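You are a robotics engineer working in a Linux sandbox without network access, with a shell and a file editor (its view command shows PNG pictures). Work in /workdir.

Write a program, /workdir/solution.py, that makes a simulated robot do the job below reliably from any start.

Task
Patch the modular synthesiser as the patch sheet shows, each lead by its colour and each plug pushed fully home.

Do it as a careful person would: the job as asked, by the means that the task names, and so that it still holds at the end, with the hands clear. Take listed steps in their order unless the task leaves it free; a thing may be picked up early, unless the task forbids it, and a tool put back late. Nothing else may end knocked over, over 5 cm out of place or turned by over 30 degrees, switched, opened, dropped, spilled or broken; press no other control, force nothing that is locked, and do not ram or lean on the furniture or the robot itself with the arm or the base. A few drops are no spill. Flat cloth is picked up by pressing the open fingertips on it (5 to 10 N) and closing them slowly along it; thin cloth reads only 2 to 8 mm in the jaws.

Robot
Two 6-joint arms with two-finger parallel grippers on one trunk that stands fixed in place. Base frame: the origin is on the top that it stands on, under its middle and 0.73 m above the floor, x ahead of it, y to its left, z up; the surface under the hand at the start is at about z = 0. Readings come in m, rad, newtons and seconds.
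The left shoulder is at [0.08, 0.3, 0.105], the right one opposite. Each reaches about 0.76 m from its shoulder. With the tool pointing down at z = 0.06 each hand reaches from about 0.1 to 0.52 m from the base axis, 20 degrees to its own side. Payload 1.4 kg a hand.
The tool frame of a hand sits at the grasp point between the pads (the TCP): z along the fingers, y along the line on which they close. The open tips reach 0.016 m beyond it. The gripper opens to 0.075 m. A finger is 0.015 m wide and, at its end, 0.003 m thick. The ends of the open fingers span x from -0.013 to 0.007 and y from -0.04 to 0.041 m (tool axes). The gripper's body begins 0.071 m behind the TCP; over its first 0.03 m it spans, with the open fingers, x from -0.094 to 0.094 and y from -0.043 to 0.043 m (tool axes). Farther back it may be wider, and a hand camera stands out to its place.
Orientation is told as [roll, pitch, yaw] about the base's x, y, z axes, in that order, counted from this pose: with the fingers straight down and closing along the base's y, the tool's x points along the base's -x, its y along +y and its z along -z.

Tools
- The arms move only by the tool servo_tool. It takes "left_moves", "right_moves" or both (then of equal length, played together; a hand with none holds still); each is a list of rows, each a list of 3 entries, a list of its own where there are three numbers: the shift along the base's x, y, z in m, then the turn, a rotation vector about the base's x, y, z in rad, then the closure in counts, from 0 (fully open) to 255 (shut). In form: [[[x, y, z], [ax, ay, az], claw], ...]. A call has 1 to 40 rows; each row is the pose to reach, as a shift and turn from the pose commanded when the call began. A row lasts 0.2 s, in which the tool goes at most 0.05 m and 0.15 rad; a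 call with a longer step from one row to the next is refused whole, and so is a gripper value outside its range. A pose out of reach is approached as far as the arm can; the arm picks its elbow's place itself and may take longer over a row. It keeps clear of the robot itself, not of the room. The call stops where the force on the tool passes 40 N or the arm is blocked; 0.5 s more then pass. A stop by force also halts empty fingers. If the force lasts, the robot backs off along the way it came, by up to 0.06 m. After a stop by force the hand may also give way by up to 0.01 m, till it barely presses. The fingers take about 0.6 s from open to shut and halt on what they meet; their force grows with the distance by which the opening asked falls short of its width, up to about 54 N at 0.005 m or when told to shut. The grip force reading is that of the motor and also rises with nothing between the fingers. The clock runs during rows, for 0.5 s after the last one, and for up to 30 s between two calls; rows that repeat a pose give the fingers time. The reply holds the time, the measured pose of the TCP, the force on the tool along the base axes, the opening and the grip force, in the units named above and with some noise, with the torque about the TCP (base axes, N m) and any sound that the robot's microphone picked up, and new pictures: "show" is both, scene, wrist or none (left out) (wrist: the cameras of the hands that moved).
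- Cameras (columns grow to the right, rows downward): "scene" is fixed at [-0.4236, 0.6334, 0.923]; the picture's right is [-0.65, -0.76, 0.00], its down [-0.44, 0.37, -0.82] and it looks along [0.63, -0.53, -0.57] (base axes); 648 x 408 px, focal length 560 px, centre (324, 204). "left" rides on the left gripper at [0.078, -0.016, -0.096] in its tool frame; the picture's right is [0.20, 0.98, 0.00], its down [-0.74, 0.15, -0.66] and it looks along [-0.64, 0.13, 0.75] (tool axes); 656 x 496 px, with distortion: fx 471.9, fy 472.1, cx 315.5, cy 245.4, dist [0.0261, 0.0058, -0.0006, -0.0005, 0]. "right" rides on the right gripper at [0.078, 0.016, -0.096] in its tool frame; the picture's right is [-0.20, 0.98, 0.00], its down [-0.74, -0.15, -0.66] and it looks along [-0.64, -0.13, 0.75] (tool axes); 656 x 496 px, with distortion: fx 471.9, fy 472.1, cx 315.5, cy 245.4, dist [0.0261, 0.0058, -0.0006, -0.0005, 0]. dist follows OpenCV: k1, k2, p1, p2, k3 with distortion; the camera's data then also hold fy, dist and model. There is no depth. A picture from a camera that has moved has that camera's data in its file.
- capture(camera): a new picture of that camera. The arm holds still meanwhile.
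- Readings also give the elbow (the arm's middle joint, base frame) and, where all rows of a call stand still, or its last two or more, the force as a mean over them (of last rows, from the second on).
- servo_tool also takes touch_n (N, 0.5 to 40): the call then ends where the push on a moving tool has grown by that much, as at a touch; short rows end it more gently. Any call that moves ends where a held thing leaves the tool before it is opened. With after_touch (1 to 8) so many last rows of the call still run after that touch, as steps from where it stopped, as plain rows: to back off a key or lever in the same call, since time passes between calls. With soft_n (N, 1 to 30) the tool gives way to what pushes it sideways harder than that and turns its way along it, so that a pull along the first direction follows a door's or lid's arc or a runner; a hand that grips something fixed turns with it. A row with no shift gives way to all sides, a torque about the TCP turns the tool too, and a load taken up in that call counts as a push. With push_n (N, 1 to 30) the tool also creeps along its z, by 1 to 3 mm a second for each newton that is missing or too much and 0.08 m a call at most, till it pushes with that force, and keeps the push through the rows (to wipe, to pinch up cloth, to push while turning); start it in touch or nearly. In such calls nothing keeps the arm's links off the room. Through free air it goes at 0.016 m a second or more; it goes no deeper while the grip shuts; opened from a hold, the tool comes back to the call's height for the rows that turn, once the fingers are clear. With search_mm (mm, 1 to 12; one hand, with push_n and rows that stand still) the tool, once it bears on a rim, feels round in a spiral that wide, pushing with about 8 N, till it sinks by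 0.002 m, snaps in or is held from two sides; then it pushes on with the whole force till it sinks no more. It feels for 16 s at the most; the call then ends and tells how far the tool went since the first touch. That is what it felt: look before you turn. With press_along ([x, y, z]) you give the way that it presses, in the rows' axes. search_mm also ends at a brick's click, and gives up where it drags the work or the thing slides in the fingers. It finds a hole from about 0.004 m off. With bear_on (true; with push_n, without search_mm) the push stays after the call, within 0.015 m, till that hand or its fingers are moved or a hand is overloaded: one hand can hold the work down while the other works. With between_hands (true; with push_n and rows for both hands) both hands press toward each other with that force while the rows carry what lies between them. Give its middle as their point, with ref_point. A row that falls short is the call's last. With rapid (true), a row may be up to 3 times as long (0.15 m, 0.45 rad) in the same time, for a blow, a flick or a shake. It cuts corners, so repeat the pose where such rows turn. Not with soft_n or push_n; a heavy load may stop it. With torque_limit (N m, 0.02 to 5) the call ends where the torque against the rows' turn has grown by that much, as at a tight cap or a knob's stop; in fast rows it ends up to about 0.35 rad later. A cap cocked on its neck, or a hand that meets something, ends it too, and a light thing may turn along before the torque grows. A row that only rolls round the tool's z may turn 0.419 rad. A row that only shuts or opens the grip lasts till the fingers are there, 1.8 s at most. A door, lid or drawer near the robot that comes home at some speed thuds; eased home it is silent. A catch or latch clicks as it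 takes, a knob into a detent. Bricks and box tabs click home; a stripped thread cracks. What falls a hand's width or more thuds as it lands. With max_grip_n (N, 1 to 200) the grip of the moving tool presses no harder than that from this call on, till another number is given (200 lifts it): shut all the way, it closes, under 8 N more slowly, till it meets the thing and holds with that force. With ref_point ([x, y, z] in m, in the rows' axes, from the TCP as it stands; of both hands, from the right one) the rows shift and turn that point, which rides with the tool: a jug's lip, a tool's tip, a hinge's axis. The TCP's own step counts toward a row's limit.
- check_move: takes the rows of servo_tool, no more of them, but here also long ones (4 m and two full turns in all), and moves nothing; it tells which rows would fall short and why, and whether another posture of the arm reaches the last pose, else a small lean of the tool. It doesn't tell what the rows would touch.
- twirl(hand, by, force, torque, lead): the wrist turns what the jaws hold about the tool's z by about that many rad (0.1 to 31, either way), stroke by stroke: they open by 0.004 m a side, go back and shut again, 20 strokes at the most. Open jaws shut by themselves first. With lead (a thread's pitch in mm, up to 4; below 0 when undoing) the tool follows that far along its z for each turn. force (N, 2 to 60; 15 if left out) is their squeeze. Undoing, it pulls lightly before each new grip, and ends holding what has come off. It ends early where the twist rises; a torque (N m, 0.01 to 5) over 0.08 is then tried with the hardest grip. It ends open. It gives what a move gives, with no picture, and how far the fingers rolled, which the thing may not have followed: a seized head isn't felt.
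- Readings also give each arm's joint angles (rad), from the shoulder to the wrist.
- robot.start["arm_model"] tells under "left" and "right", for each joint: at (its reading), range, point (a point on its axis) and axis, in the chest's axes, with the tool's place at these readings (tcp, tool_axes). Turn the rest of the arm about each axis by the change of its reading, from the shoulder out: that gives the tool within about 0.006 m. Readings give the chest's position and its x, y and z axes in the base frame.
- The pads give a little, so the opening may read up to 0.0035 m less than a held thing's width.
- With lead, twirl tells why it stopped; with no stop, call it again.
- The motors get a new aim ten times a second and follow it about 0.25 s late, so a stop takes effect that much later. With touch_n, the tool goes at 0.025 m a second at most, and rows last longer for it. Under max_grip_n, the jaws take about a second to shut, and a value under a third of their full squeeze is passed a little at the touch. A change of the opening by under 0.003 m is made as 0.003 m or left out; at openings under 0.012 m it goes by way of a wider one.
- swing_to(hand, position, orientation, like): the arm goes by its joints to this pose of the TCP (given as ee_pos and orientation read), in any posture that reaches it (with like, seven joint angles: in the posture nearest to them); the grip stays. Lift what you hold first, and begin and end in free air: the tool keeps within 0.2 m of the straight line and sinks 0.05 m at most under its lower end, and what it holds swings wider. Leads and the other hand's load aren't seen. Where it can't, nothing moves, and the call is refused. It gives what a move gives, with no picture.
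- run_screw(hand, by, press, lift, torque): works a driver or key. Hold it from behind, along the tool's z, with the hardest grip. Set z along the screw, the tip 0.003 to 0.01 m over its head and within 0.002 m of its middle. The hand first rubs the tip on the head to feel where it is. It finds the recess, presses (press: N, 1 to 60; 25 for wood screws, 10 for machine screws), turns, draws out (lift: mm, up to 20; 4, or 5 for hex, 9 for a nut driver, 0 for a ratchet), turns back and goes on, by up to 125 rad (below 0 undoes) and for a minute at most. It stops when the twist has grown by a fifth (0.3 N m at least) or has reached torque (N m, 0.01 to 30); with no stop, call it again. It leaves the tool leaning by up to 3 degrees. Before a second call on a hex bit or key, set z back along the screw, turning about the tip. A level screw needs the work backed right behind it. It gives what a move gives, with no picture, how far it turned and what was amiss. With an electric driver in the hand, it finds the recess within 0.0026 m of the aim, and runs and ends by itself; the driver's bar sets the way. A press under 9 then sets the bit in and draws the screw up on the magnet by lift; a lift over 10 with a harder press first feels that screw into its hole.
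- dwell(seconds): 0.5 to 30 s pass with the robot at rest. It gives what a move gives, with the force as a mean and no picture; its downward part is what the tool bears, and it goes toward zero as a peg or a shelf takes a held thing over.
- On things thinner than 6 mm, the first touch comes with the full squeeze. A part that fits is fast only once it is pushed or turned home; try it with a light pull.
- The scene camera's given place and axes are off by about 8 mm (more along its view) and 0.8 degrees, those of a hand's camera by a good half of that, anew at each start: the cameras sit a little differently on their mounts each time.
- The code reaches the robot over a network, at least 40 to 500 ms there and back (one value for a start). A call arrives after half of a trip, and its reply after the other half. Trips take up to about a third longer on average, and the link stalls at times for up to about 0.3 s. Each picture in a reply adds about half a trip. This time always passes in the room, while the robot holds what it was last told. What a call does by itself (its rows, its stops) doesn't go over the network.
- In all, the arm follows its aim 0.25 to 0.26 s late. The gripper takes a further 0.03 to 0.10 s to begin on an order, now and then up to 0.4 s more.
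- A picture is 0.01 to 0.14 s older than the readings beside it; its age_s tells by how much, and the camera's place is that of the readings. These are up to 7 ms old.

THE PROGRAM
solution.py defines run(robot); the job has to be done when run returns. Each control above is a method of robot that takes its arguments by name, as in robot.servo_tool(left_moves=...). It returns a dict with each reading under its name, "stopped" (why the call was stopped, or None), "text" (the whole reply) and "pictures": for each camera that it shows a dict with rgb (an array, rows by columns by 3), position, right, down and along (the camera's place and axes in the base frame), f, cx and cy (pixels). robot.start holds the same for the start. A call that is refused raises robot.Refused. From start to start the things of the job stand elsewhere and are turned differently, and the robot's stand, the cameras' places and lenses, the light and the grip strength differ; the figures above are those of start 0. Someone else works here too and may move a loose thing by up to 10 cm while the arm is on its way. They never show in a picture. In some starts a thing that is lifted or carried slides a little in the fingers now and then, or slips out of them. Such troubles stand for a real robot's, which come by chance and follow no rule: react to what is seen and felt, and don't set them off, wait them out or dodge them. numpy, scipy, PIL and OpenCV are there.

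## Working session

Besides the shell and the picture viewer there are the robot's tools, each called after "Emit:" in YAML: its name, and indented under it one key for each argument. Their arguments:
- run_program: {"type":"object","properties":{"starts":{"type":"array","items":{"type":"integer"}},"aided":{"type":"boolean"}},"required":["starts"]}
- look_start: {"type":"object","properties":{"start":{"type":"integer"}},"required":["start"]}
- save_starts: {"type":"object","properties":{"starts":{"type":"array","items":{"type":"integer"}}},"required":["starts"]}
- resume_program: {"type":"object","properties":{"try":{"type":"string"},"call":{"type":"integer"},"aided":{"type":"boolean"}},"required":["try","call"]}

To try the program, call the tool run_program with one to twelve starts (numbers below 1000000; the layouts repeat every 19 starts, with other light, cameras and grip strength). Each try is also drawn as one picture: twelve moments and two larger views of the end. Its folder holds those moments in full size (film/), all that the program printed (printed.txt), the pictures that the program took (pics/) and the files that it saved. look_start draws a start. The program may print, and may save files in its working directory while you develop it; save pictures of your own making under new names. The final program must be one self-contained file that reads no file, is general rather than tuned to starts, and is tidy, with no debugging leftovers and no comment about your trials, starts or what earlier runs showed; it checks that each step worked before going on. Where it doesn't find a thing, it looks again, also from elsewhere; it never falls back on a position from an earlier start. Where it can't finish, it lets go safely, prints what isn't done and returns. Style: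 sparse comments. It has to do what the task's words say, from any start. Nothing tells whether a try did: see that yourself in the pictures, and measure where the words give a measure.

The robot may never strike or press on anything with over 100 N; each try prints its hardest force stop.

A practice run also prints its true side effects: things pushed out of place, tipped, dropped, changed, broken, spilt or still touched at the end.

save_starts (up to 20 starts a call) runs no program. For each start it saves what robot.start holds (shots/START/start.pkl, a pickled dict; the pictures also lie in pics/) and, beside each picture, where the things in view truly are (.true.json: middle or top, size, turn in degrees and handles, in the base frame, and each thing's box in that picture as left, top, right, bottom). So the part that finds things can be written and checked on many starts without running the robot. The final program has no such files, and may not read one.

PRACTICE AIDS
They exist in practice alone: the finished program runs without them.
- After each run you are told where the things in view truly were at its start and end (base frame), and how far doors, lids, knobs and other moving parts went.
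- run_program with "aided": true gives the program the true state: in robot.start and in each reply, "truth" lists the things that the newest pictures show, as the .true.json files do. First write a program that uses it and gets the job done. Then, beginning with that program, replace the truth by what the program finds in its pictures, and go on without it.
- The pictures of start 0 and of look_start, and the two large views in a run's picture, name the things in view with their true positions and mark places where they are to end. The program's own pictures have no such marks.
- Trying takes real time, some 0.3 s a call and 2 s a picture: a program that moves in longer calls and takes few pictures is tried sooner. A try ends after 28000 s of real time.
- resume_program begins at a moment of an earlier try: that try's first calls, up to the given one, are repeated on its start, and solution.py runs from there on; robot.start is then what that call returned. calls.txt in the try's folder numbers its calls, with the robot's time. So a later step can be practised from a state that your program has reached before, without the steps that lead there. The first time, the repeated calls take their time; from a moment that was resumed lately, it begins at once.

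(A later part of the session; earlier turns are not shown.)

View /workdir/pics/z.png

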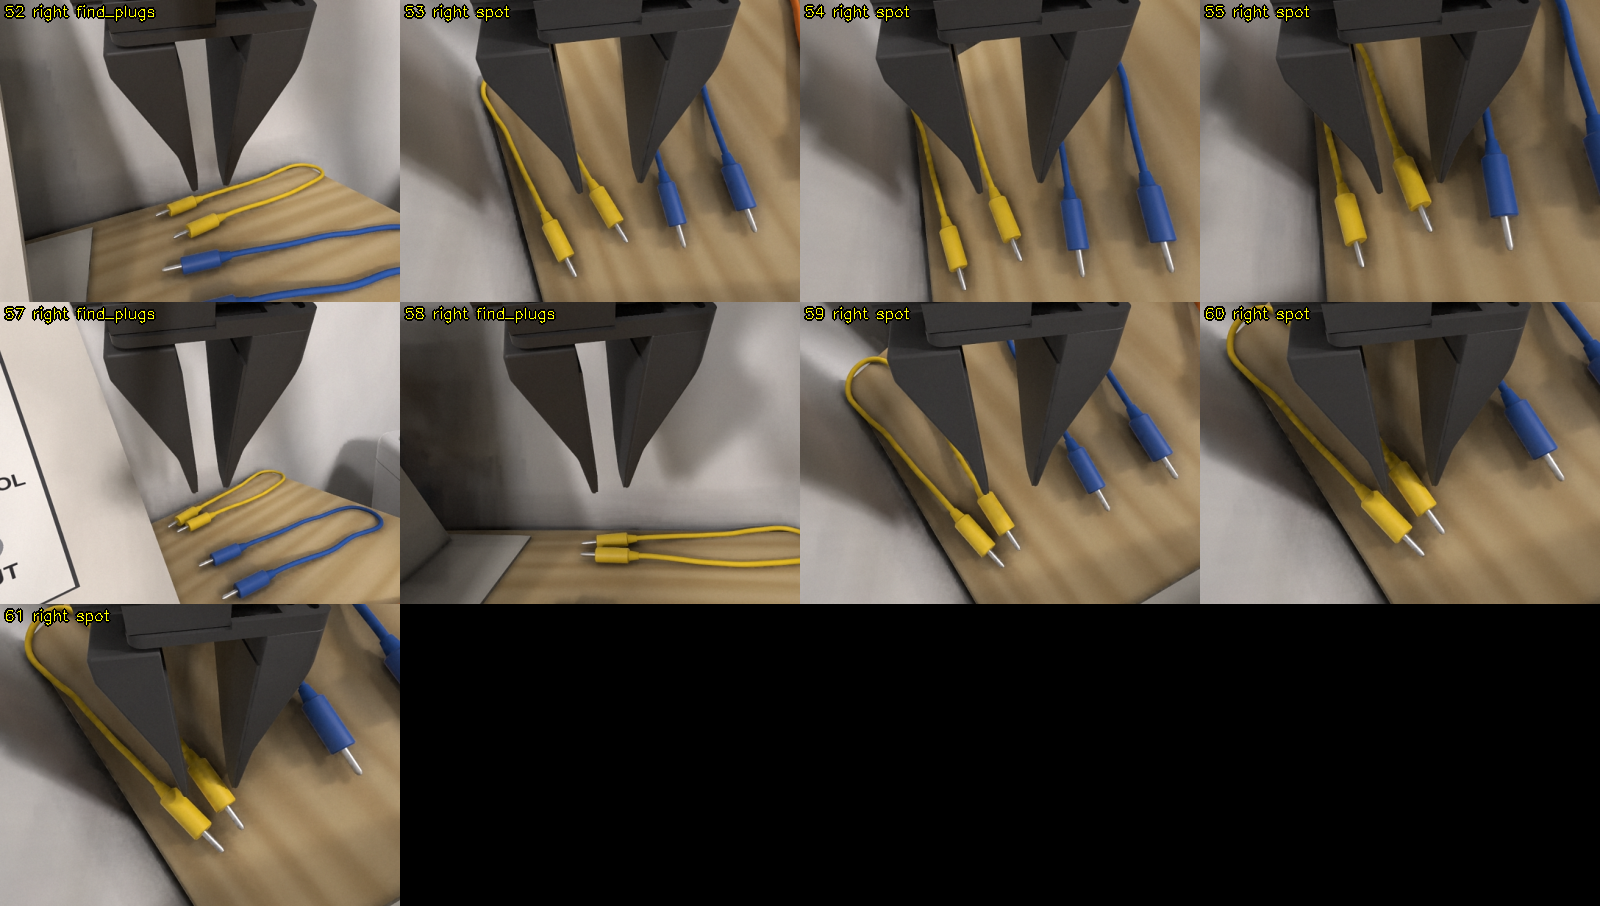

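```bash
cd /workdir && cat src/a_geom.py src/c_arm.py src/d_scene.py
```

```text
"""Patch a modular synthesiser as its patch sheet shows."""
from collections import Counter
from itertools import product, takewhile

import cv2
import numpy as np
from scipy.optimize import least_squares
from scipy.spatial.transform import Rotation

rad = np.radians
norm = np.linalg.norm
UP = np.array([0.0, 0.0, 1.0])
TOOL_DOWN = np.diag([-1.0, 1.0, -1.0])
JOINTS = [0, 1, 3, 4, 5, 6]
MAX_OPENING, IDLE_OPENING, PICK_OPENINGS = 0.075, 0.013, (0.028, 0.022, 0.034)
STIFFNESS = np.array([80.0, 80.0, 80.0, 10.0, 10.0, 10.0])
FRICTION = rad([0.2, 0.5, 0.5, 0.25, 0.4, 0.2])
USUAL_OFFSETS, OFFSET_SPREAD = rad([0, 1.4, -0.6, 2.3, 0, 0]), rad([1.3, 0.8, 0.8, 1.5, 2, 2])

# In the tool's frame: a fingertip, where a plug is pinched, and a finger's sections (z, thickness, least x).
TIP = np.array([0.005, 0.0015, 0.016])
PINCH = np.array([-0.003, 0.0, 0.012])
FINGER = np.array([[0.016, 0.002, -0.005], [-0.015, 0.0075, -0.022], [-0.036, 0.016, -0.045], [-0.056, 0.024, -0.088]])

# The panel's frame: x toward the knobs, y to the left, origin in the middle of its face.
COLUMN, ROW, PANEL_Z = 0.052, 0.037, 0.052
SOCKETS = [(c, r) for c in range(6) for r in range(3) if (c, r) not in ((0, 2), (2, 2))]
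JACKS = np.array([[0.024 - r * ROW, (2.5 - c) * COLUMN, 0.0] for c, r in SOCKETS])
HALF_DEPTH, HALF_WIDTH = 0.084, 0.169
SHEET_SCALE, SHEET_LEAN = 1.067, rad(30)

# A plug, measured from the middle of its body toward its pin: body, tail and cable, as (place, radius) of their rims.
BODY_R, PIN_END, HOME_Z = 0.0058, 0.0268, 0.012
PLUG = np.array([[(0.0128, BODY_R), (-0.0146, BODY_R)], [(-0.012, 0.0045), (-0.023, 0.0028)], [(-0.021, 0.002), (-0.045, 0.002)]])

# Slants (degrees) at which a plug may be taken, with their costs, and where its middle lies once it is swung in.
SLANTS = {22: 0.3, 32: 0.0, 46: 0.3, 60: 0.4, 68: 0.7, 76: 1.2, 84: 2.0, 92: 5.0, 105: 9.0, 120: 9.5,
          -60: 9.5, -75: 9.0, -90: 8.5, -105: 9.0, -120: 9.5}
WIPED = np.array([-0.003, 0.0, 0.019])

# Poses over the panel from which each hand is calibrated: x, y toward its side, z, azimuth, lean and claw.
SURVEY = ((-0.09, 0.07, 0.11, -20, 12, 255), (-0.02, 0.05, 0.07, 40, 25, 0), (-0.03, 0.07, 0.06, -10, 10, 0),
          (-0.03, -0.04, 0.06, -40, 25, 0), (-0.03, 0.1, 0.09, -80, 5, 0))

# Hue from, hue to (degrees) and least saturation.
COLOURS = {"red": (-15, 10, 0.45), "orange": (13, 28.5, 0.63), "yellow": (42, 60, 0.58),
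           "green": (90, 160, 0.28), "blue": (200, 235, 0.38), "purple": (245, 300, 0.28)}


def unit(v):
    return np.asarray(v, float) / max(norm(v), 1e-12)


def rot(v):
    return cv2.Rodrigues(np.asarray(v, float))[0]


def rotvec(R):
    return Rotation.from_matrix(R).as_rotvec()


def yawed(angle):
    return rot([0.0, 0.0, angle])


def heading(v):
    return np.arctan2(v[1], v[0])


def level(v):
    return np.array([v[0], v[1], 0.0])


def direction(azimuth, rise=0.0):
    return np.array([np.cos(azimuth) * np.cos(rise), np.sin(azimuth) * np.cos(rise), np.sin(rise)])


def wrapped(angle):
    return (angle + np.pi) % (2 * np.pi) - np.pi


def angle_between(a, b):
    return np.arccos(np.clip(unit(a) @ unit(b), -1, 1))


def turn_onto(a, b):
    return rot(unit(np.cross(a, b)) * angle_between(a, b))


def facing(azimuth, lean=0.0):
    """Tool axes with the camera looking toward the azimuth and the fingers leaning that way."""
    return yawed(azimuth) @ rot([0.0, -lean, 0.0]) @ TOOL_DOWN


def holding(axis, slant, roll=0.0):
    """Tool axes that hold a plug with this axis from above, its pin slanting toward the camera by that much."""
    down = rot(axis * roll) @ unit(axis * axis[2] - UP) * np.sign(slant)
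    x, z = axis * np.sin(slant) - down * np.cos(slant), axis * np.cos(slant) + down * np.sin(slant)
    return np.c_[x, np.cross(z, x), z]


def planned_hold(slant):
    """Where a plug is to sit in the fingers (see in_hand)."""
    return np.r_[PINCH + 0.004 * np.array([np.sin(slant), 0, np.cos(slant)]), slant, 0]


def claw_for(opening):
    return int(round(255 * (1 - opening / MAX_OPENING)))


class Chain:
    """An arm's kinematics."""

    def __init__(self, model, chest):
        self.home = np.array(model["at"])[JOINTS]
        self.low, self.high = np.array(model["range"])[JOINTS].T
        self.low[2], self.high[3] = self.low[2] + rad(26), self.high[3] - rad(4)
        self.points = np.array(model["point"])[JOINTS] + chest
        self.axes = np.array([unit(a) for a in np.array(model["axis"])[JOINTS]])
        self.tcp = np.array(model["tcp"]) + chest
        self.tool = Rotation.from_matrix(np.array(model["tool_axes"]).T).as_matrix()

    def forward(self, q):
        """The tool's place and axes, and each joint's point and axis."""
        R, t = np.eye(3), np.zeros(3)
        points, axes = np.empty((6, 3)), np.empty((6, 3))
        for i, (point, axis) in enumerate(zip(self.points, self.axes)):
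            points[i], axes[i] = R @ point + t, R @ axis
            R = R @ rot(axis * (q[i] - self.home[i]))
            t = points[i] - R @ point
        return R @ self.tcp + t, R @ self.tool, points, axes

    def inverse(self, p, R, q=None, shift=0.0, margin=0.0, weight=0.2):
        """Joint angles nearest to the pose, and by how much they miss it."""
        q = (self.home if q is None else q).copy()
        miss = np.inf
        for _ in range(60):
            at, axes_at, points, axes = self.forward(q)
            error = np.r_[p - at, weight * rotvec(R @ axes_at.T)]
            before, miss = miss, norm(error)
            if miss < 2e-5 or abs(before - miss) < 2e-3 * miss:
                break
            J = np.vstack([np.cross(axes, at - points).T, weight * axes.T])
            step = np.linalg.solve(J.T @ J + 1e-4 * np.eye(6), J.T @ error)
            q = np.clip(q + step * min(1, 0.5 / abs(step).max()), self.low + shift + margin, self.high + shift - margin)
        return q, miss


class Arm:
    """One arm. Poses are true ones: the readings corrected by the joint offsets found at the start."""

    def __init__(self, robot, name, readings):
        self.robot, self.name, self.readings = robot, name, readings
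        self.side = 1 if name == "left" else -1
        self.chain = Chain(readings["arm_model"][name], np.array(readings["chest position"]))
        self.base = level(self.chain.points[0])
        self.shoulder = self.base + readings["chest position"][2] * UP
        self.offsets = USUAL_OFFSETS
        self.drag = np.zeros(6)
        self.gains = np.ones(3)
        self.claw = 0
        self.events = Counter()
        self.hold = planned_hold(np.pi / 2)
        picture = readings["pictures"][name]
        p, R = self.aim = self.read_pose()
        axes = np.c_[picture["right"], picture["down"], picture["along"]]
        self.eye, self.eye_axes = R.T @ (picture["position"] - p), Rotation.from_matrix(R.T @ axes).as_matrix()

    def read(self, what):
        return np.array(self.readings[f"{self.name}_{what}"])

    def read_pose(self):
        return self.read("ee_pos"), Rotation.from_euler("xyz", self.read("orientation")).as_matrix() @ TOOL_DOWN

    def read_joints(self):
        q = self.read("joint angles")[JOINTS]
        at, axes_at, points, axes = self.chain.forward(q)
        p, R = self.read_pose()
        J = np.vstack([np.cross(axes, at - points).T, 0.2 * axes.T])
        return q + np.linalg.solve(J.T @ J + 1e-3 * np.eye(6), J.T @ np.r_[p - at, 0.2 * rotvec(R @ axes_at.T)])

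    def joints(self):
        return self.read_joints() + self.offsets

    def aimed_joints(self):
        return self.chain.inverse(*self.aim, self.read_joints())[0] + self.offsets

    def pose(self, q=None):
        return self.chain.forward(self.joints() if q is None else q)[:2]

    def place_of(self, point):
        p, R = self.pose()
        return p + R @ point

    def nearest(self, p, R, near=None, margin=0.02, weight=0.2):
        return self.chain.inverse(np.asarray(p, float), R, near, self.offsets, margin, weight)

    def seed(self, p, R):
        outward = heading(p - self.base)
        q = self.chain.home.copy()
        q[[0, 5]] = np.sign(self.chain.axes[[0, 5], 2]) * [outward, wrapped(heading(R[:, 1]) - np.pi / 2 - outward)]
        return q

    def solve(self, p, R, margin=0.04):
        near = self.seed(p, R)
        if abs(near[5]) > 2.7:
            return None
        q, miss = self.nearest(p, R, near, margin)
        return q if miss < 5e-4 else None

    def within_limits(self, q):
        return (q - self.offsets > self.chain.low).all() and (q - self.offsets < self.chain.high).all()

    def note(self, reply):
        self.readings.update(reply)
        self.events.update(word for word in ("snap", "pop") if word in str(reply.get("heard")))
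        self.events["lean"] += "leant" in reply["text"]
        return reply

    def steps(self, poses):
        aims = [self.aim]
        for p, R in poses:
            p0, R0 = aims[-1]
            turn = rotvec(R @ R0.T)
            count = int(max(norm(p - p0) / 0.048, norm(turn) / 0.145)) + 1
            aims += [(p0 + (p - p0) * k / count, rot(turn * k / count) @ R0) for k in range(1, count + 1)]
        return aims

    def send(self, path, claw=None, **options):
        """Aim at these joint angles in turn. False if the arm was stopped, or met something and has backed off."""
        self.claw = self.claw if claw is None else int(claw)
        aims = self.steps(self.pose(np.clip(q - self.offsets, self.chain.low, self.chain.high)) for q in path)
        for first in range(0, len(aims) - 1, 40):
            rows = aims[first:first + 41]
            if "leant" in self.play(rows[1:], **options)["text"]:
                at, axes = self.read_pose()
                reached = np.argmin([norm(p - at) + 0.1 * norm(R - axes) for p, R in rows])
                self.play(self.steps(rows[max(reached - 5, 0):reached + 1][::-1])[1:41])
            if self.aim is not rows[-1]:
                return False
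        return True

    def play(self, rows, **options):
        p0, R0 = self.aim
        moves = [[(p - p0).tolist(), rotvec(R @ R0.T).tolist(), self.claw] for p, R in rows]
        reply = self.note(self.robot.servo_tool(**{f"{self.name}_moves": moves}, **options))
        if self.read_joints()[2] < rad(50):
            # A nearly straight arm takes longer to come to rest.
            self.note(self.robot.dwell(seconds=1.5))
        self.aim, force = rows[-1], self.read("contact_force")
        if reply["stopped"] or "out of reach" in reply["text"] or self.lag() > 0.04 + norm(force) / 120:
            D('RESYNC',mm(self.lag()),force) #DBG
            self.aim = self.read_pose() if reply["stopped"] or norm(force) < 8 else self.pose(self.pushing(self.read_joints(), -force, PINCH))
        return reply

    def lag(self):
        return norm(self.aim[0] - self.read("ee_pos"))

    def trim(self):
        """At rest in free air: draw the remembered aim, which drifts, toward where the arm is."""
        (aim, aimed), (p, R) = self.aim, self.read_pose()
        shift, turn = p - aim, rotvec(R @ aimed.T)
        share = 0.8 if norm(shift) > 0.009 and norm(self.read("contact_force")) < 5 else 0.2
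        self.aim, self.drag = (aim + share * shift, rot(share * turn) @ aimed), np.zeros(6)

    def between(self, q0, q1, step=0.035):
        poses = [self.pose(q0 + (q1 - q0) * k / 4) for k in range(5)]
        steps = [max(norm(a[0] - b[0]) / step, norm(rotvec(a[1] @ b[1].T)) / 0.13) for a, b in zip(poses, poses[1:])]
        count = int(max(4 * max(steps), abs(q1 - q0)[:3].max() / 0.13)) + 1
        return [q0 + (q1 - q0) * k / count for k in range(1, count + 1)]

    def through(self, stations, step=0.035):
        stations = [self.aimed_joints(), *stations]
        return [q for a, b in zip(stations, stations[1:]) for q in self.between(a, b, step)]

    def shifted(self, q, shift, weight=0.2):
        p, R = self.pose(q)
        return self.nearest(p + shift, R, q, 0.01, weight)[0]

    def nudge(self, shift, step=0.008):
        return self.send(self.through([self.shifted(self.aimed_joints(), shift)], step))

    def bring(self, point, target, R, step=0.012):
        return self.send(self.through([self.nearest(target - R @ point, R, self.aimed_joints(), 0.01, 0.05)[0]], step))

    def creep(self, shift):
        """A small move, each joint being aimed beyond its goal by as much as friction will hold it back."""
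        q = self.joints()
        goal = self.shifted(q, shift)
        lead = self.drag + FRICTION * np.clip((goal - q) / rad(0.1), -1, 1)
        self.send([q + lead, *self.between(q + lead, goal + lead, 0.004)])
        return goal - self.joints()

    def adjust(self, shift):
        """Creep through free air, and learn from what is left over."""
        self.drag = np.clip(self.drag + 0.6 * self.creep(shift), -3 * FRICTION, 3 * FRICTION)

    def pushing(self, q, force, point):
        """The aim that makes the soft joints, standing at q, bear with this force on a point of the tool."""
        p, R, points, axes = self.chain.forward(q)
        return q + np.cross(axes, p + R @ point - points) @ force / STIFFNESS

    def grip(self, claw, force=200, sink=0.0):
        q = self.aimed_joints()
        return self.send([self.shifted(q, -sink * UP) if sink else q] * 3, claw, max_grip_n=force)

    def finger_sections(self, opening):
        return np.array([[[[x, way * (opening / 2 + y), z] for x, y in ((0.0065, 0), (0.0065, thick), (rear, 0.8 * thick), (rear, 0))]
                          for z, thick, rear in FINGER] for way in (1, -1)])

    def view(self, picture):
        p, R = self.pose()
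        sections = self.finger_sections(self.read("opening"))
        solids = [finger[k:k + 2].reshape(-1, 3) for finger in sections for k in range(len(FINGER) - 1)]
        solids.append(np.array([[x, y, z] for x in (0.008, -0.094) for y in (-0.05, 0.05) for z in (-0.056, -0.09)]))
        return View(picture, p + R @ self.eye, R @ self.eye_axes, self.gains, [solid @ R.T + p for solid in solids])

    def look(self):
        return self.view(self.note(self.robot.capture(camera=self.name))["pictures"][self.name])

    def spheres(self, q, opening):
        """Middles and radii of spheres that cover the hand and the arm, with some room to spare."""
        p, R, points, axes = self.chain.forward(q)
        sections = self.finger_sections(opening)
        shares = np.linspace(0, 1, 5)[:, None, None, None, None]
        fingers = (sections[:, :-1] * (1 - shares) + sections[:, 1:] * shares).reshape(-1, 3)
        plate = [[x, y, -0.075] for x in (0.004, -0.044, -0.09) for y in (-0.04, 0.04)]
        hand = np.vstack([fingers, plate, [self.eye, [0.03, 0, -0.11], [-0.044, 0, -0.115], [-0.044, 0, -0.165]]])
        links = [points[4], points[4] - 0.03 * axes[4], *np.linspace(points[3], points[2], 5), *np.linspace(points[2], self.base, 5)]
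        radii = np.r_[0.001 + 0.09 * (0.016 - fingers[:, 2]), [0.012] * 6, 0.022, 0.015, 0.04, 0.04, [0.048] * 12]
< truncated lines 332-405 >
...ng(R[:, 0]))

    def sight(self, arm, view):
        """Look for the jacks in a view, and note them if there is no doubt which is which."""
        uv = panel_rings(view)
        matches = grid_matches(view, uv, PANEL_Z * UP, np.eye(3))
        best = [match for match in matches if len(match[0]) == len(matches[0][0])]
        if not best:
            return False
        jacks, seen, p, R = min(best, key=lambda match: norm(match[2] - self.p))
        if not self.sightings:
            self.place(p, R)
        expected = any(sighting[0] is arm for sighting in self.sightings) and norm(p - self.p) < 0.02
        if not (len(jacks) >= 12 and len(best) == 1 or len(jacks) >= 6 and expected):
            return False
        self.sightings.append((arm, arm.read_joints(), view.lens, JACKS[jacks], uv[seen]))
        flat, _, sharpness = self.flatten(view, p, R)
        better = sharpness > self.sharpness
        self.print[better], self.sharpness[better] = flat[better], sharpness[better]
        return True

    def white_balance(self, view):
        points = self.cells[::8, ::8].reshape(-1, 3) @ self.R.T + self.p
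        white = np.median(sample(view.smooth, view.pixels(points[view.sees(points)])), axis=0)
        return np.clip(white.mean() / white, 0.8, 1.25)

    def calibrate(self, arms):
        """Find the arms' joint offsets together with the panel's place. Tells whether all sightings fit."""
        def residuals(x):
            errors = []
            for arm, q, lens, jacks, uv in self.sightings:
                p, R = arm.pose(q + (x[:6] if arm is arms[0] else x[6:12]))
                points = jacks @ yawed(x[14]).T + [x[12], x[13], PANEL_Z]
                errors.append((lens(((points - p) @ R - arm.eye) @ arm.eye_axes) - uv).ravel() / 4)
            return np.r_[np.concatenate(errors), (x[:12] - np.tile(USUAL_OFFSETS, 2)) / np.tile(OFFSET_SPREAD, 2)]

        x = least_squares(residuals, np.r_[arms[0].offsets, arms[1].offsets, self.p[:2], heading(self.R[:, 0])], loss="soft_l1").x
        arms[0].offsets, arms[1].offsets = x[:6], x[6:12]
        self.place(x[12:14], yawed(x[14]))
        D('calib',4*abs(residuals(x)[:-12]).max(),4*abs(residuals(x)[:-12]).mean()) #DBG
        return abs(residuals(x)).max() < 8

    def flatten(self, view, p, R, cells=None):
        """The face as seen from above: its brightness, each cell's pixel, and pixels per mm (0 where it is hidden)."""
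        points = (self.cells if cells is None else cells) @ R.T + p
        uv = np.clip(view.pixels(points), -99, 9999).astype(np.float32)
        coloured = (view.hsv[..., 1] > 0.3) & (view.smooth.max(2) - view.smooth.min(2) > 22)
        free = 1 - cv2.dilate(view.hand | coloured.astype(np.uint8), disc(5))
        seen = (cv2.remap(free, uv, None, cv2.INTER_NEAREST) > 0) & (view.depth(points) > 0.03)
        grey = cv2.remap(view.grey, uv, None, cv2.INTER_LINEAR, borderMode=cv2.BORDER_REPLICATE)
        ground = cv2.blur(cv2.dilate(grey * seen, np.ones((31, 31), np.uint8)), (15, 15))
        flat = np.where(seen, np.minimum(grey / np.maximum(0.9 * ground, 1), 1), 1).astype(np.float32)
        return flat, uv, seen * 0.001 * view.f * abs((view.p - p) @ R[:, 2]) / ((points - view.p) ** 2).sum(2)

    def search(self, view):
        """The rough place and axes, far round the last ones, at which the print fits this view best."""
        def ink(flat, seen):
            coarse, seen = (cv2.resize(image.astype(np.float32), None, fx=0.25, fy=0.25, interpolation=cv2.INTER_AREA) for image in (flat, seen))
            return np.clip(cv2.GaussianBlur(coarse, (0, 0), 0.8) - cv2.GaussianBlur(coarse, (0, 0), 4), -0.25, 0.25) * seen

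        reach = 0.14
        x, y = np.mgrid[-0.082 - reach:0.05 + reach:self.CELL, -0.154 - reach:0.154 + reach:self.CELL]
        flat, _, sharpness = self.flatten(view, self.p, self.R, np.dstack([x, y, 0 * x]))
        seen, printed = ink(flat, sharpness > 0.4), ink(self.print, self.sharpness > 0)
        middle = (0.154 + reach) / (4 * self.CELL), (0.082 + reach) / (4 * self.CELL)
        fits = []
        for turn in np.arange(-36, 37, 1.5):
            turned = cv2.warpAffine(seen, cv2.getRotationMatrix2D(middle, -turn, 1), seen.shape[::-1])
            _, peak, _, (column, row) = cv2.minMaxLoc(cv2.matchTemplate(turned, printed, cv2.TM_CCORR))
            fits.append((peak, turn, 4 * self.CELL * row - reach, 4 * self.CELL * column - reach))
        _, turn, x, y = max(fits)
        self.dbg=sorted(fits)[::-1] #DBG
        R = self.R @ yawed(rad(turn))
        return self.p + R @ [x, y, 0], R

    def track(self, view, origin, axes):
        """The panel's place and axes as this view has them, from a close guess; or None."""
        corners = cv2.goodFeaturesToTrack(self.print, 400, 0.03, 9, blockSize=9).reshape(-1, 2).astype(int)

        def pose_of(x):
            turn = rot(x[3:])
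            return view.p + turn @ (origin - view.p) + x[:3], turn @ axes

        x, half = np.zeros(6), 14
        for reach, scale in ((30, 3.0), (8, 1.0), (3, 0.5)):
            flat, uv, sharpness = self.flatten(view, *pose_of(x))
            pad = half + reach
            flat = np.pad(flat, pad, constant_values=1)
            printed = np.pad(np.where(sharpness > 0, self.print, np.float32(1)) if reach < 10 else self.print, half, constant_values=1)
            usable = cv2.blur((sharpness > 0.45).astype(np.float32), (2 * half, 2 * half)) > 0.8
            points, pixels = [], []
            for column, row in corners[usable[corners[:, 1], corners[:, 0]]]:
                score = cv2.matchTemplate(flat[row:row + 2 * pad + 1, column:column + 2 * pad + 1],
                                          printed[row:row + 2 * half + 1, column:column + 2 * half + 1], cv2.TM_CCOEFF_NORMED)
                _, peak, _, (j, i) = cv2.minMaxLoc(score)
                if 0.65 < peak < 1 and 0 < min(i, j) and max(i, j) < 2 * reach:
                    fine = [(c - a) / (2 * (2 * b - a - c) + 1e-9) for a, b, c in (score[i, j - 1:j + 2], score[i - 1:i + 2, j])]
                    points.append(self.cells[row, column])
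                    pixels.append(sample(uv, np.array([column + j - reach, row + i - reach]) + fine))
            if len(points) < 6:
                return None

            def errors(y):
                p, R = pose_of(y)
                return view.pixels(np.array(points) @ R.T + p) - pixels

            for width in (6 * scale, scale):
                x = least_squares(lambda y: np.r_[errors(y).ravel() / width, y[:3] / 0.006, y[3:] / 0.02], x,
                                  loss="cauchy", x_scale=[1, 1, 1, 8, 8, 8]).x
            good = norm(errors(x), axis=1) < 3 * scale
        return pose_of(x) if good.sum() >= max(6, 0.4 * usable[corners[:, 1], corners[:, 0]].sum()) else None

    def displacement(self, p, R):
        return norm((JACKS @ (R - self.R).T + p - self.p)[:, :2], axis=1).max()

    def confirm(self, view):
        """The place and axes that this view gives the panel, if it is where it was."""
        found = self.track(view, self.p, self.R)
        return found if found and self.displacement(*found) < 0.01 else None


def box_distance(points, middle, half):
    beyond = abs(points - middle) - half
    return norm(np.maximum(beyond, 0), axis=-1) + np.minimum(beyond.max(-1), 0)


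def trunk_distance(points):
    return np.hypot(np.maximum(points[:, 0] + 0.15 * points[:, 2], 0), points[:, 1]) - 0.05


class Room:
    """What the arms have to keep clear of, and ways through it."""

    def __init__(self, arms):
        self.arms = arms
        self.panel = Panel()
        self.sheet = None
        self.board = self.panel.p, self.panel.R
        self.table = None
        self.seated = {}

    def sheet_pose(self):
        """The place and axes of the drawing on the patch sheet."""
        if self.sheet is None:
            return self.panel.at(0.22, 0, 0.1), self.panel.R @ rot([0, SHEET_LEAN - np.pi / 2, 0])
        return self.sheet

    def find_table(self, views):
        """Fit a rectangle to the wood on both sides of the sheet: the middle of its rear edge, its axes and its half width."""
        middle = level(self.sheet_pose()[0])
        x, y = np.mgrid[-0.15:0.25:0.003, -0.6:0.6:0.003]
        points = np.dstack([x, y, 0 * x])
        seen = np.array([view.sees(points + middle) for view in views]) & (abs(y) > 0.22)
        saturation = np.array([sample(view.hsv[..., 1], view.pixels(points + middle)) for view in views])
        votes = np.sign((seen * np.sign(saturation - 0.55 * np.percentile(saturation[seen], 80))).sum(0)).ravel()
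        bins, fits = (np.arange(-0.2, 0.3, 0.003), np.arange(0, 0.6, 0.003)), []
        for yaw in rad(np.arange(-20, 20, 0.5)):
            ahead, aside, _ = (points.reshape(-1, 3) @ yawed(yaw)).T
            sums = np.array([np.histogram2d(ahead, side * aside, bins, weights=votes)[0].cumsum(0).cumsum(1) for side in (1, -1)])
            rear = sums.max(2).sum(0).argmax()
            fits.append((sums[:, rear].max(1).sum(), yaw, bins[0][rear + 1], *bins[1][sums[:, rear].argmax(1) + 1]))
        _, yaw, rear, left, right = max(fits)
        D('table',deg(yaw),mm([rear,left,right])) #DBG
        if 0.06 < rear < 0.2 and 0.4 < min(left, right) and max(left, right) < 0.55:
            self.table = middle + yawed(yaw) @ [rear, (left - right) / 2, 0], yawed(yaw), (left + right) / 2

    def distance(self, points):
        local = self.panel.local(points)
        p, R = self.sheet_pose()
        page = (points - p) @ R
        behind = (points - p) @ unit(level(R[:, 0]))
        posts = [((0.063, (2.5 - column) * COLUMN, 0), (0.009, 0.009, 0.016)) for column in range(6)]
        posts += [(JACKS[jack], half) for jack in self.seated for half in ((0.006, 0.006, 0.04), (0.002, 0.002, 0.06))]
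        middles, halves = np.array(posts + [((0, 0, -0.03), (HALF_DEPTH, HALF_WIDTH, 0.03))]).swapaxes(0, 1)
        rear, axes, half = self.table or (p + 0.1 * unit(level(R[:, 0])), yawed(heading(R[:, 0])), 0.46)
        table = (points - rear) @ axes
        margin = 0.005 * min(sum(arm.events["lean"] for arm in self.arms), 3)
        return np.min([points[:, 2], trunk_distance(points), box_distance(local[:, None], middles, halves).min(1),
                       box_distance((points - self.board[0]) @ self.board[1], -PANEL_Z * UP, [HALF_DEPTH + 0.02, HALF_WIDTH + 0.02, 0.008]),
                       np.max([page[:, 2], abs(page[:, 1]) - 0.205, points[:, 2] - 0.26, behind - 0.11], axis=0) - 0.012 - margin,
                       np.minimum(-table[:, 0] - 0.005, np.maximum(half - abs(table[:, 1]), 0.25 - points[:, 0])) - margin], axis=0)

    def other(self, arm):
        return self.arms[arm is self.arms[0]]

    def clearance(self, arm, q, opening=0.012, lift=0.0):
        middles, radii = arm.spheres(q, opening)
        middles += lift * UP
        other = self.other(arm)
        others, sizes = (part[-22:] for part in other.spheres(other.read("joint angles")[JOINTS] + other.offsets, 0))
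        apart = norm(middles[-22:, None] - others, axis=2) - radii[-22:, None] - sizes
        shoulder = norm(middles[:-10] - arm.shoulder, axis=1) - radii[:-10]
        return min((self.distance(middles[:-2]) - radii[:-2]).min(), apart.min() - 0.035, shoulder.min() - 0.073)

    def raised(self, arm, q, height):
        return arm.shifted(q, max(height - arm.pose(q)[0][2], 0) * UP, weight=0.02)

    def travel(self, arm, goal, height=0.0, claw=None, step=0.035):
        """Go to these joint angles by a clear way, crossing over at that height or higher."""
        start, best = arm.aimed_joints(), None
        opening = max(arm.read("opening"), 0 if claw is None else MAX_OPENING * (1 - claw / 255))
        needed = min(0.008, self.clearance(arm, start, opening), self.clearance(arm, goal, opening)) - 0.001
        for top, inward in ((0, 0), (0.1, 0), (0.16, 0), (0.16, 0.06), (0.22, 0), (0.2, 0.12), (0.3, 0), (0.3, 0.15)):
            stations = [self.raised(arm, q, max(top, height)) for q in (start, goal)]
            middle = self.raised(arm, np.mean(stations, axis=0), max(top, height))
            if inward:
                middle = arm.shifted(middle, inward * unit(level(arm.base - arm.pose(middle)[0])), weight=0.02)
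            path = arm.through([q for q in (stations[0], middle, stations[1]) if min(norm(q - start), norm(q - goal)) > 0.02] + [goal], step)
            room = min(self.clearance(arm, q, opening) for q in path)
            if best is None or room > best[0]:
                best = room, path
            if room >= needed:
                break
        if best[0] < needed - 0.012 or not arm.send(best[1], claw):
            D('TRAVEL FAILED',best[0],needed) #DBG
            return False
        arm.trim()
        return True

    def viewpoint(self, arm, target, distance, azimuth, slope):
        """Joint angles from which the camera sees the target, if it can toward that azimuth and that far from straight down."""
        options = [((turn / 50) ** 2 + ((lean + 25 - np.degrees(slope)) / 22) ** 2 + 6 * np.log(zoom) ** 2, turn, lean, zoom)
                   for turn in range(-135, 136, 15) for lean in range(-10, 71, 10) for zoom in (0.8, 1, 1.25, 1.55)]
        for _, turn, lean, zoom in sorted(options):
            R = facing(azimuth + rad(turn), rad(lean))
            eye = target - zoom * distance * (R @ unit(arm.eye_axes @ [0, -0.28, 1]))
            p = eye - R @ arm.eye
            if p[2] < (0.06 if self.panel.beside(p) > 0.05 else 0.17 if self.seated else 0.11) or norm(level(p - arm.base)) < 0.13:
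                continue
            if self.distance(np.linspace(eye, target, 12)[:-2]).min() < 0:
                continue
            q = arm.solve(p, R)
            if q is not None and self.clearance(arm, q, IDLE_OPENING) > 0.015:
                return q
        return None

    def look_at(self, arm, target, distance, azimuth, slope=rad(30)):
        q = self.viewpoint(arm, target, distance, azimuth, slope)
        claw = None if arm.holds_something() else claw_for(IDLE_OPENING)
        if q is None or not self.travel(arm, q, self.crossing_height(arm, q), claw):
            return None
        return arm.look()

    def crossing_height(self, arm, goal):
        """How high the tool has to stay on its way there, for the leads on the panel."""
        way = np.linspace(arm.pose()[0], arm.pose(goal)[0], 8)
        near = self.panel.beside(way).min() < 0.04
        return 0.0 if norm(way[0] - way[-1]) < 0.03 else 0.06 if not near else 0.18 if self.seated else 0.11

    def park(self, arm):
        y = arm.side * max(0.37, arm.side * self.panel.p[1] + 0.37)
        q = arm.nearest([0.24, y, 0.28], facing(0, rad(28)), margin=0.06)[0]
        for _ in range(3):
            if abs(q - arm.joints()).max() < 0.1 or self.travel(arm, q, self.crossing_height(arm, q)):
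                return
            arm.send(arm.through([arm.shifted(arm.joints(), [0, 0.04 * arm.side, 0.02], weight=0.02)], 0.015))
```

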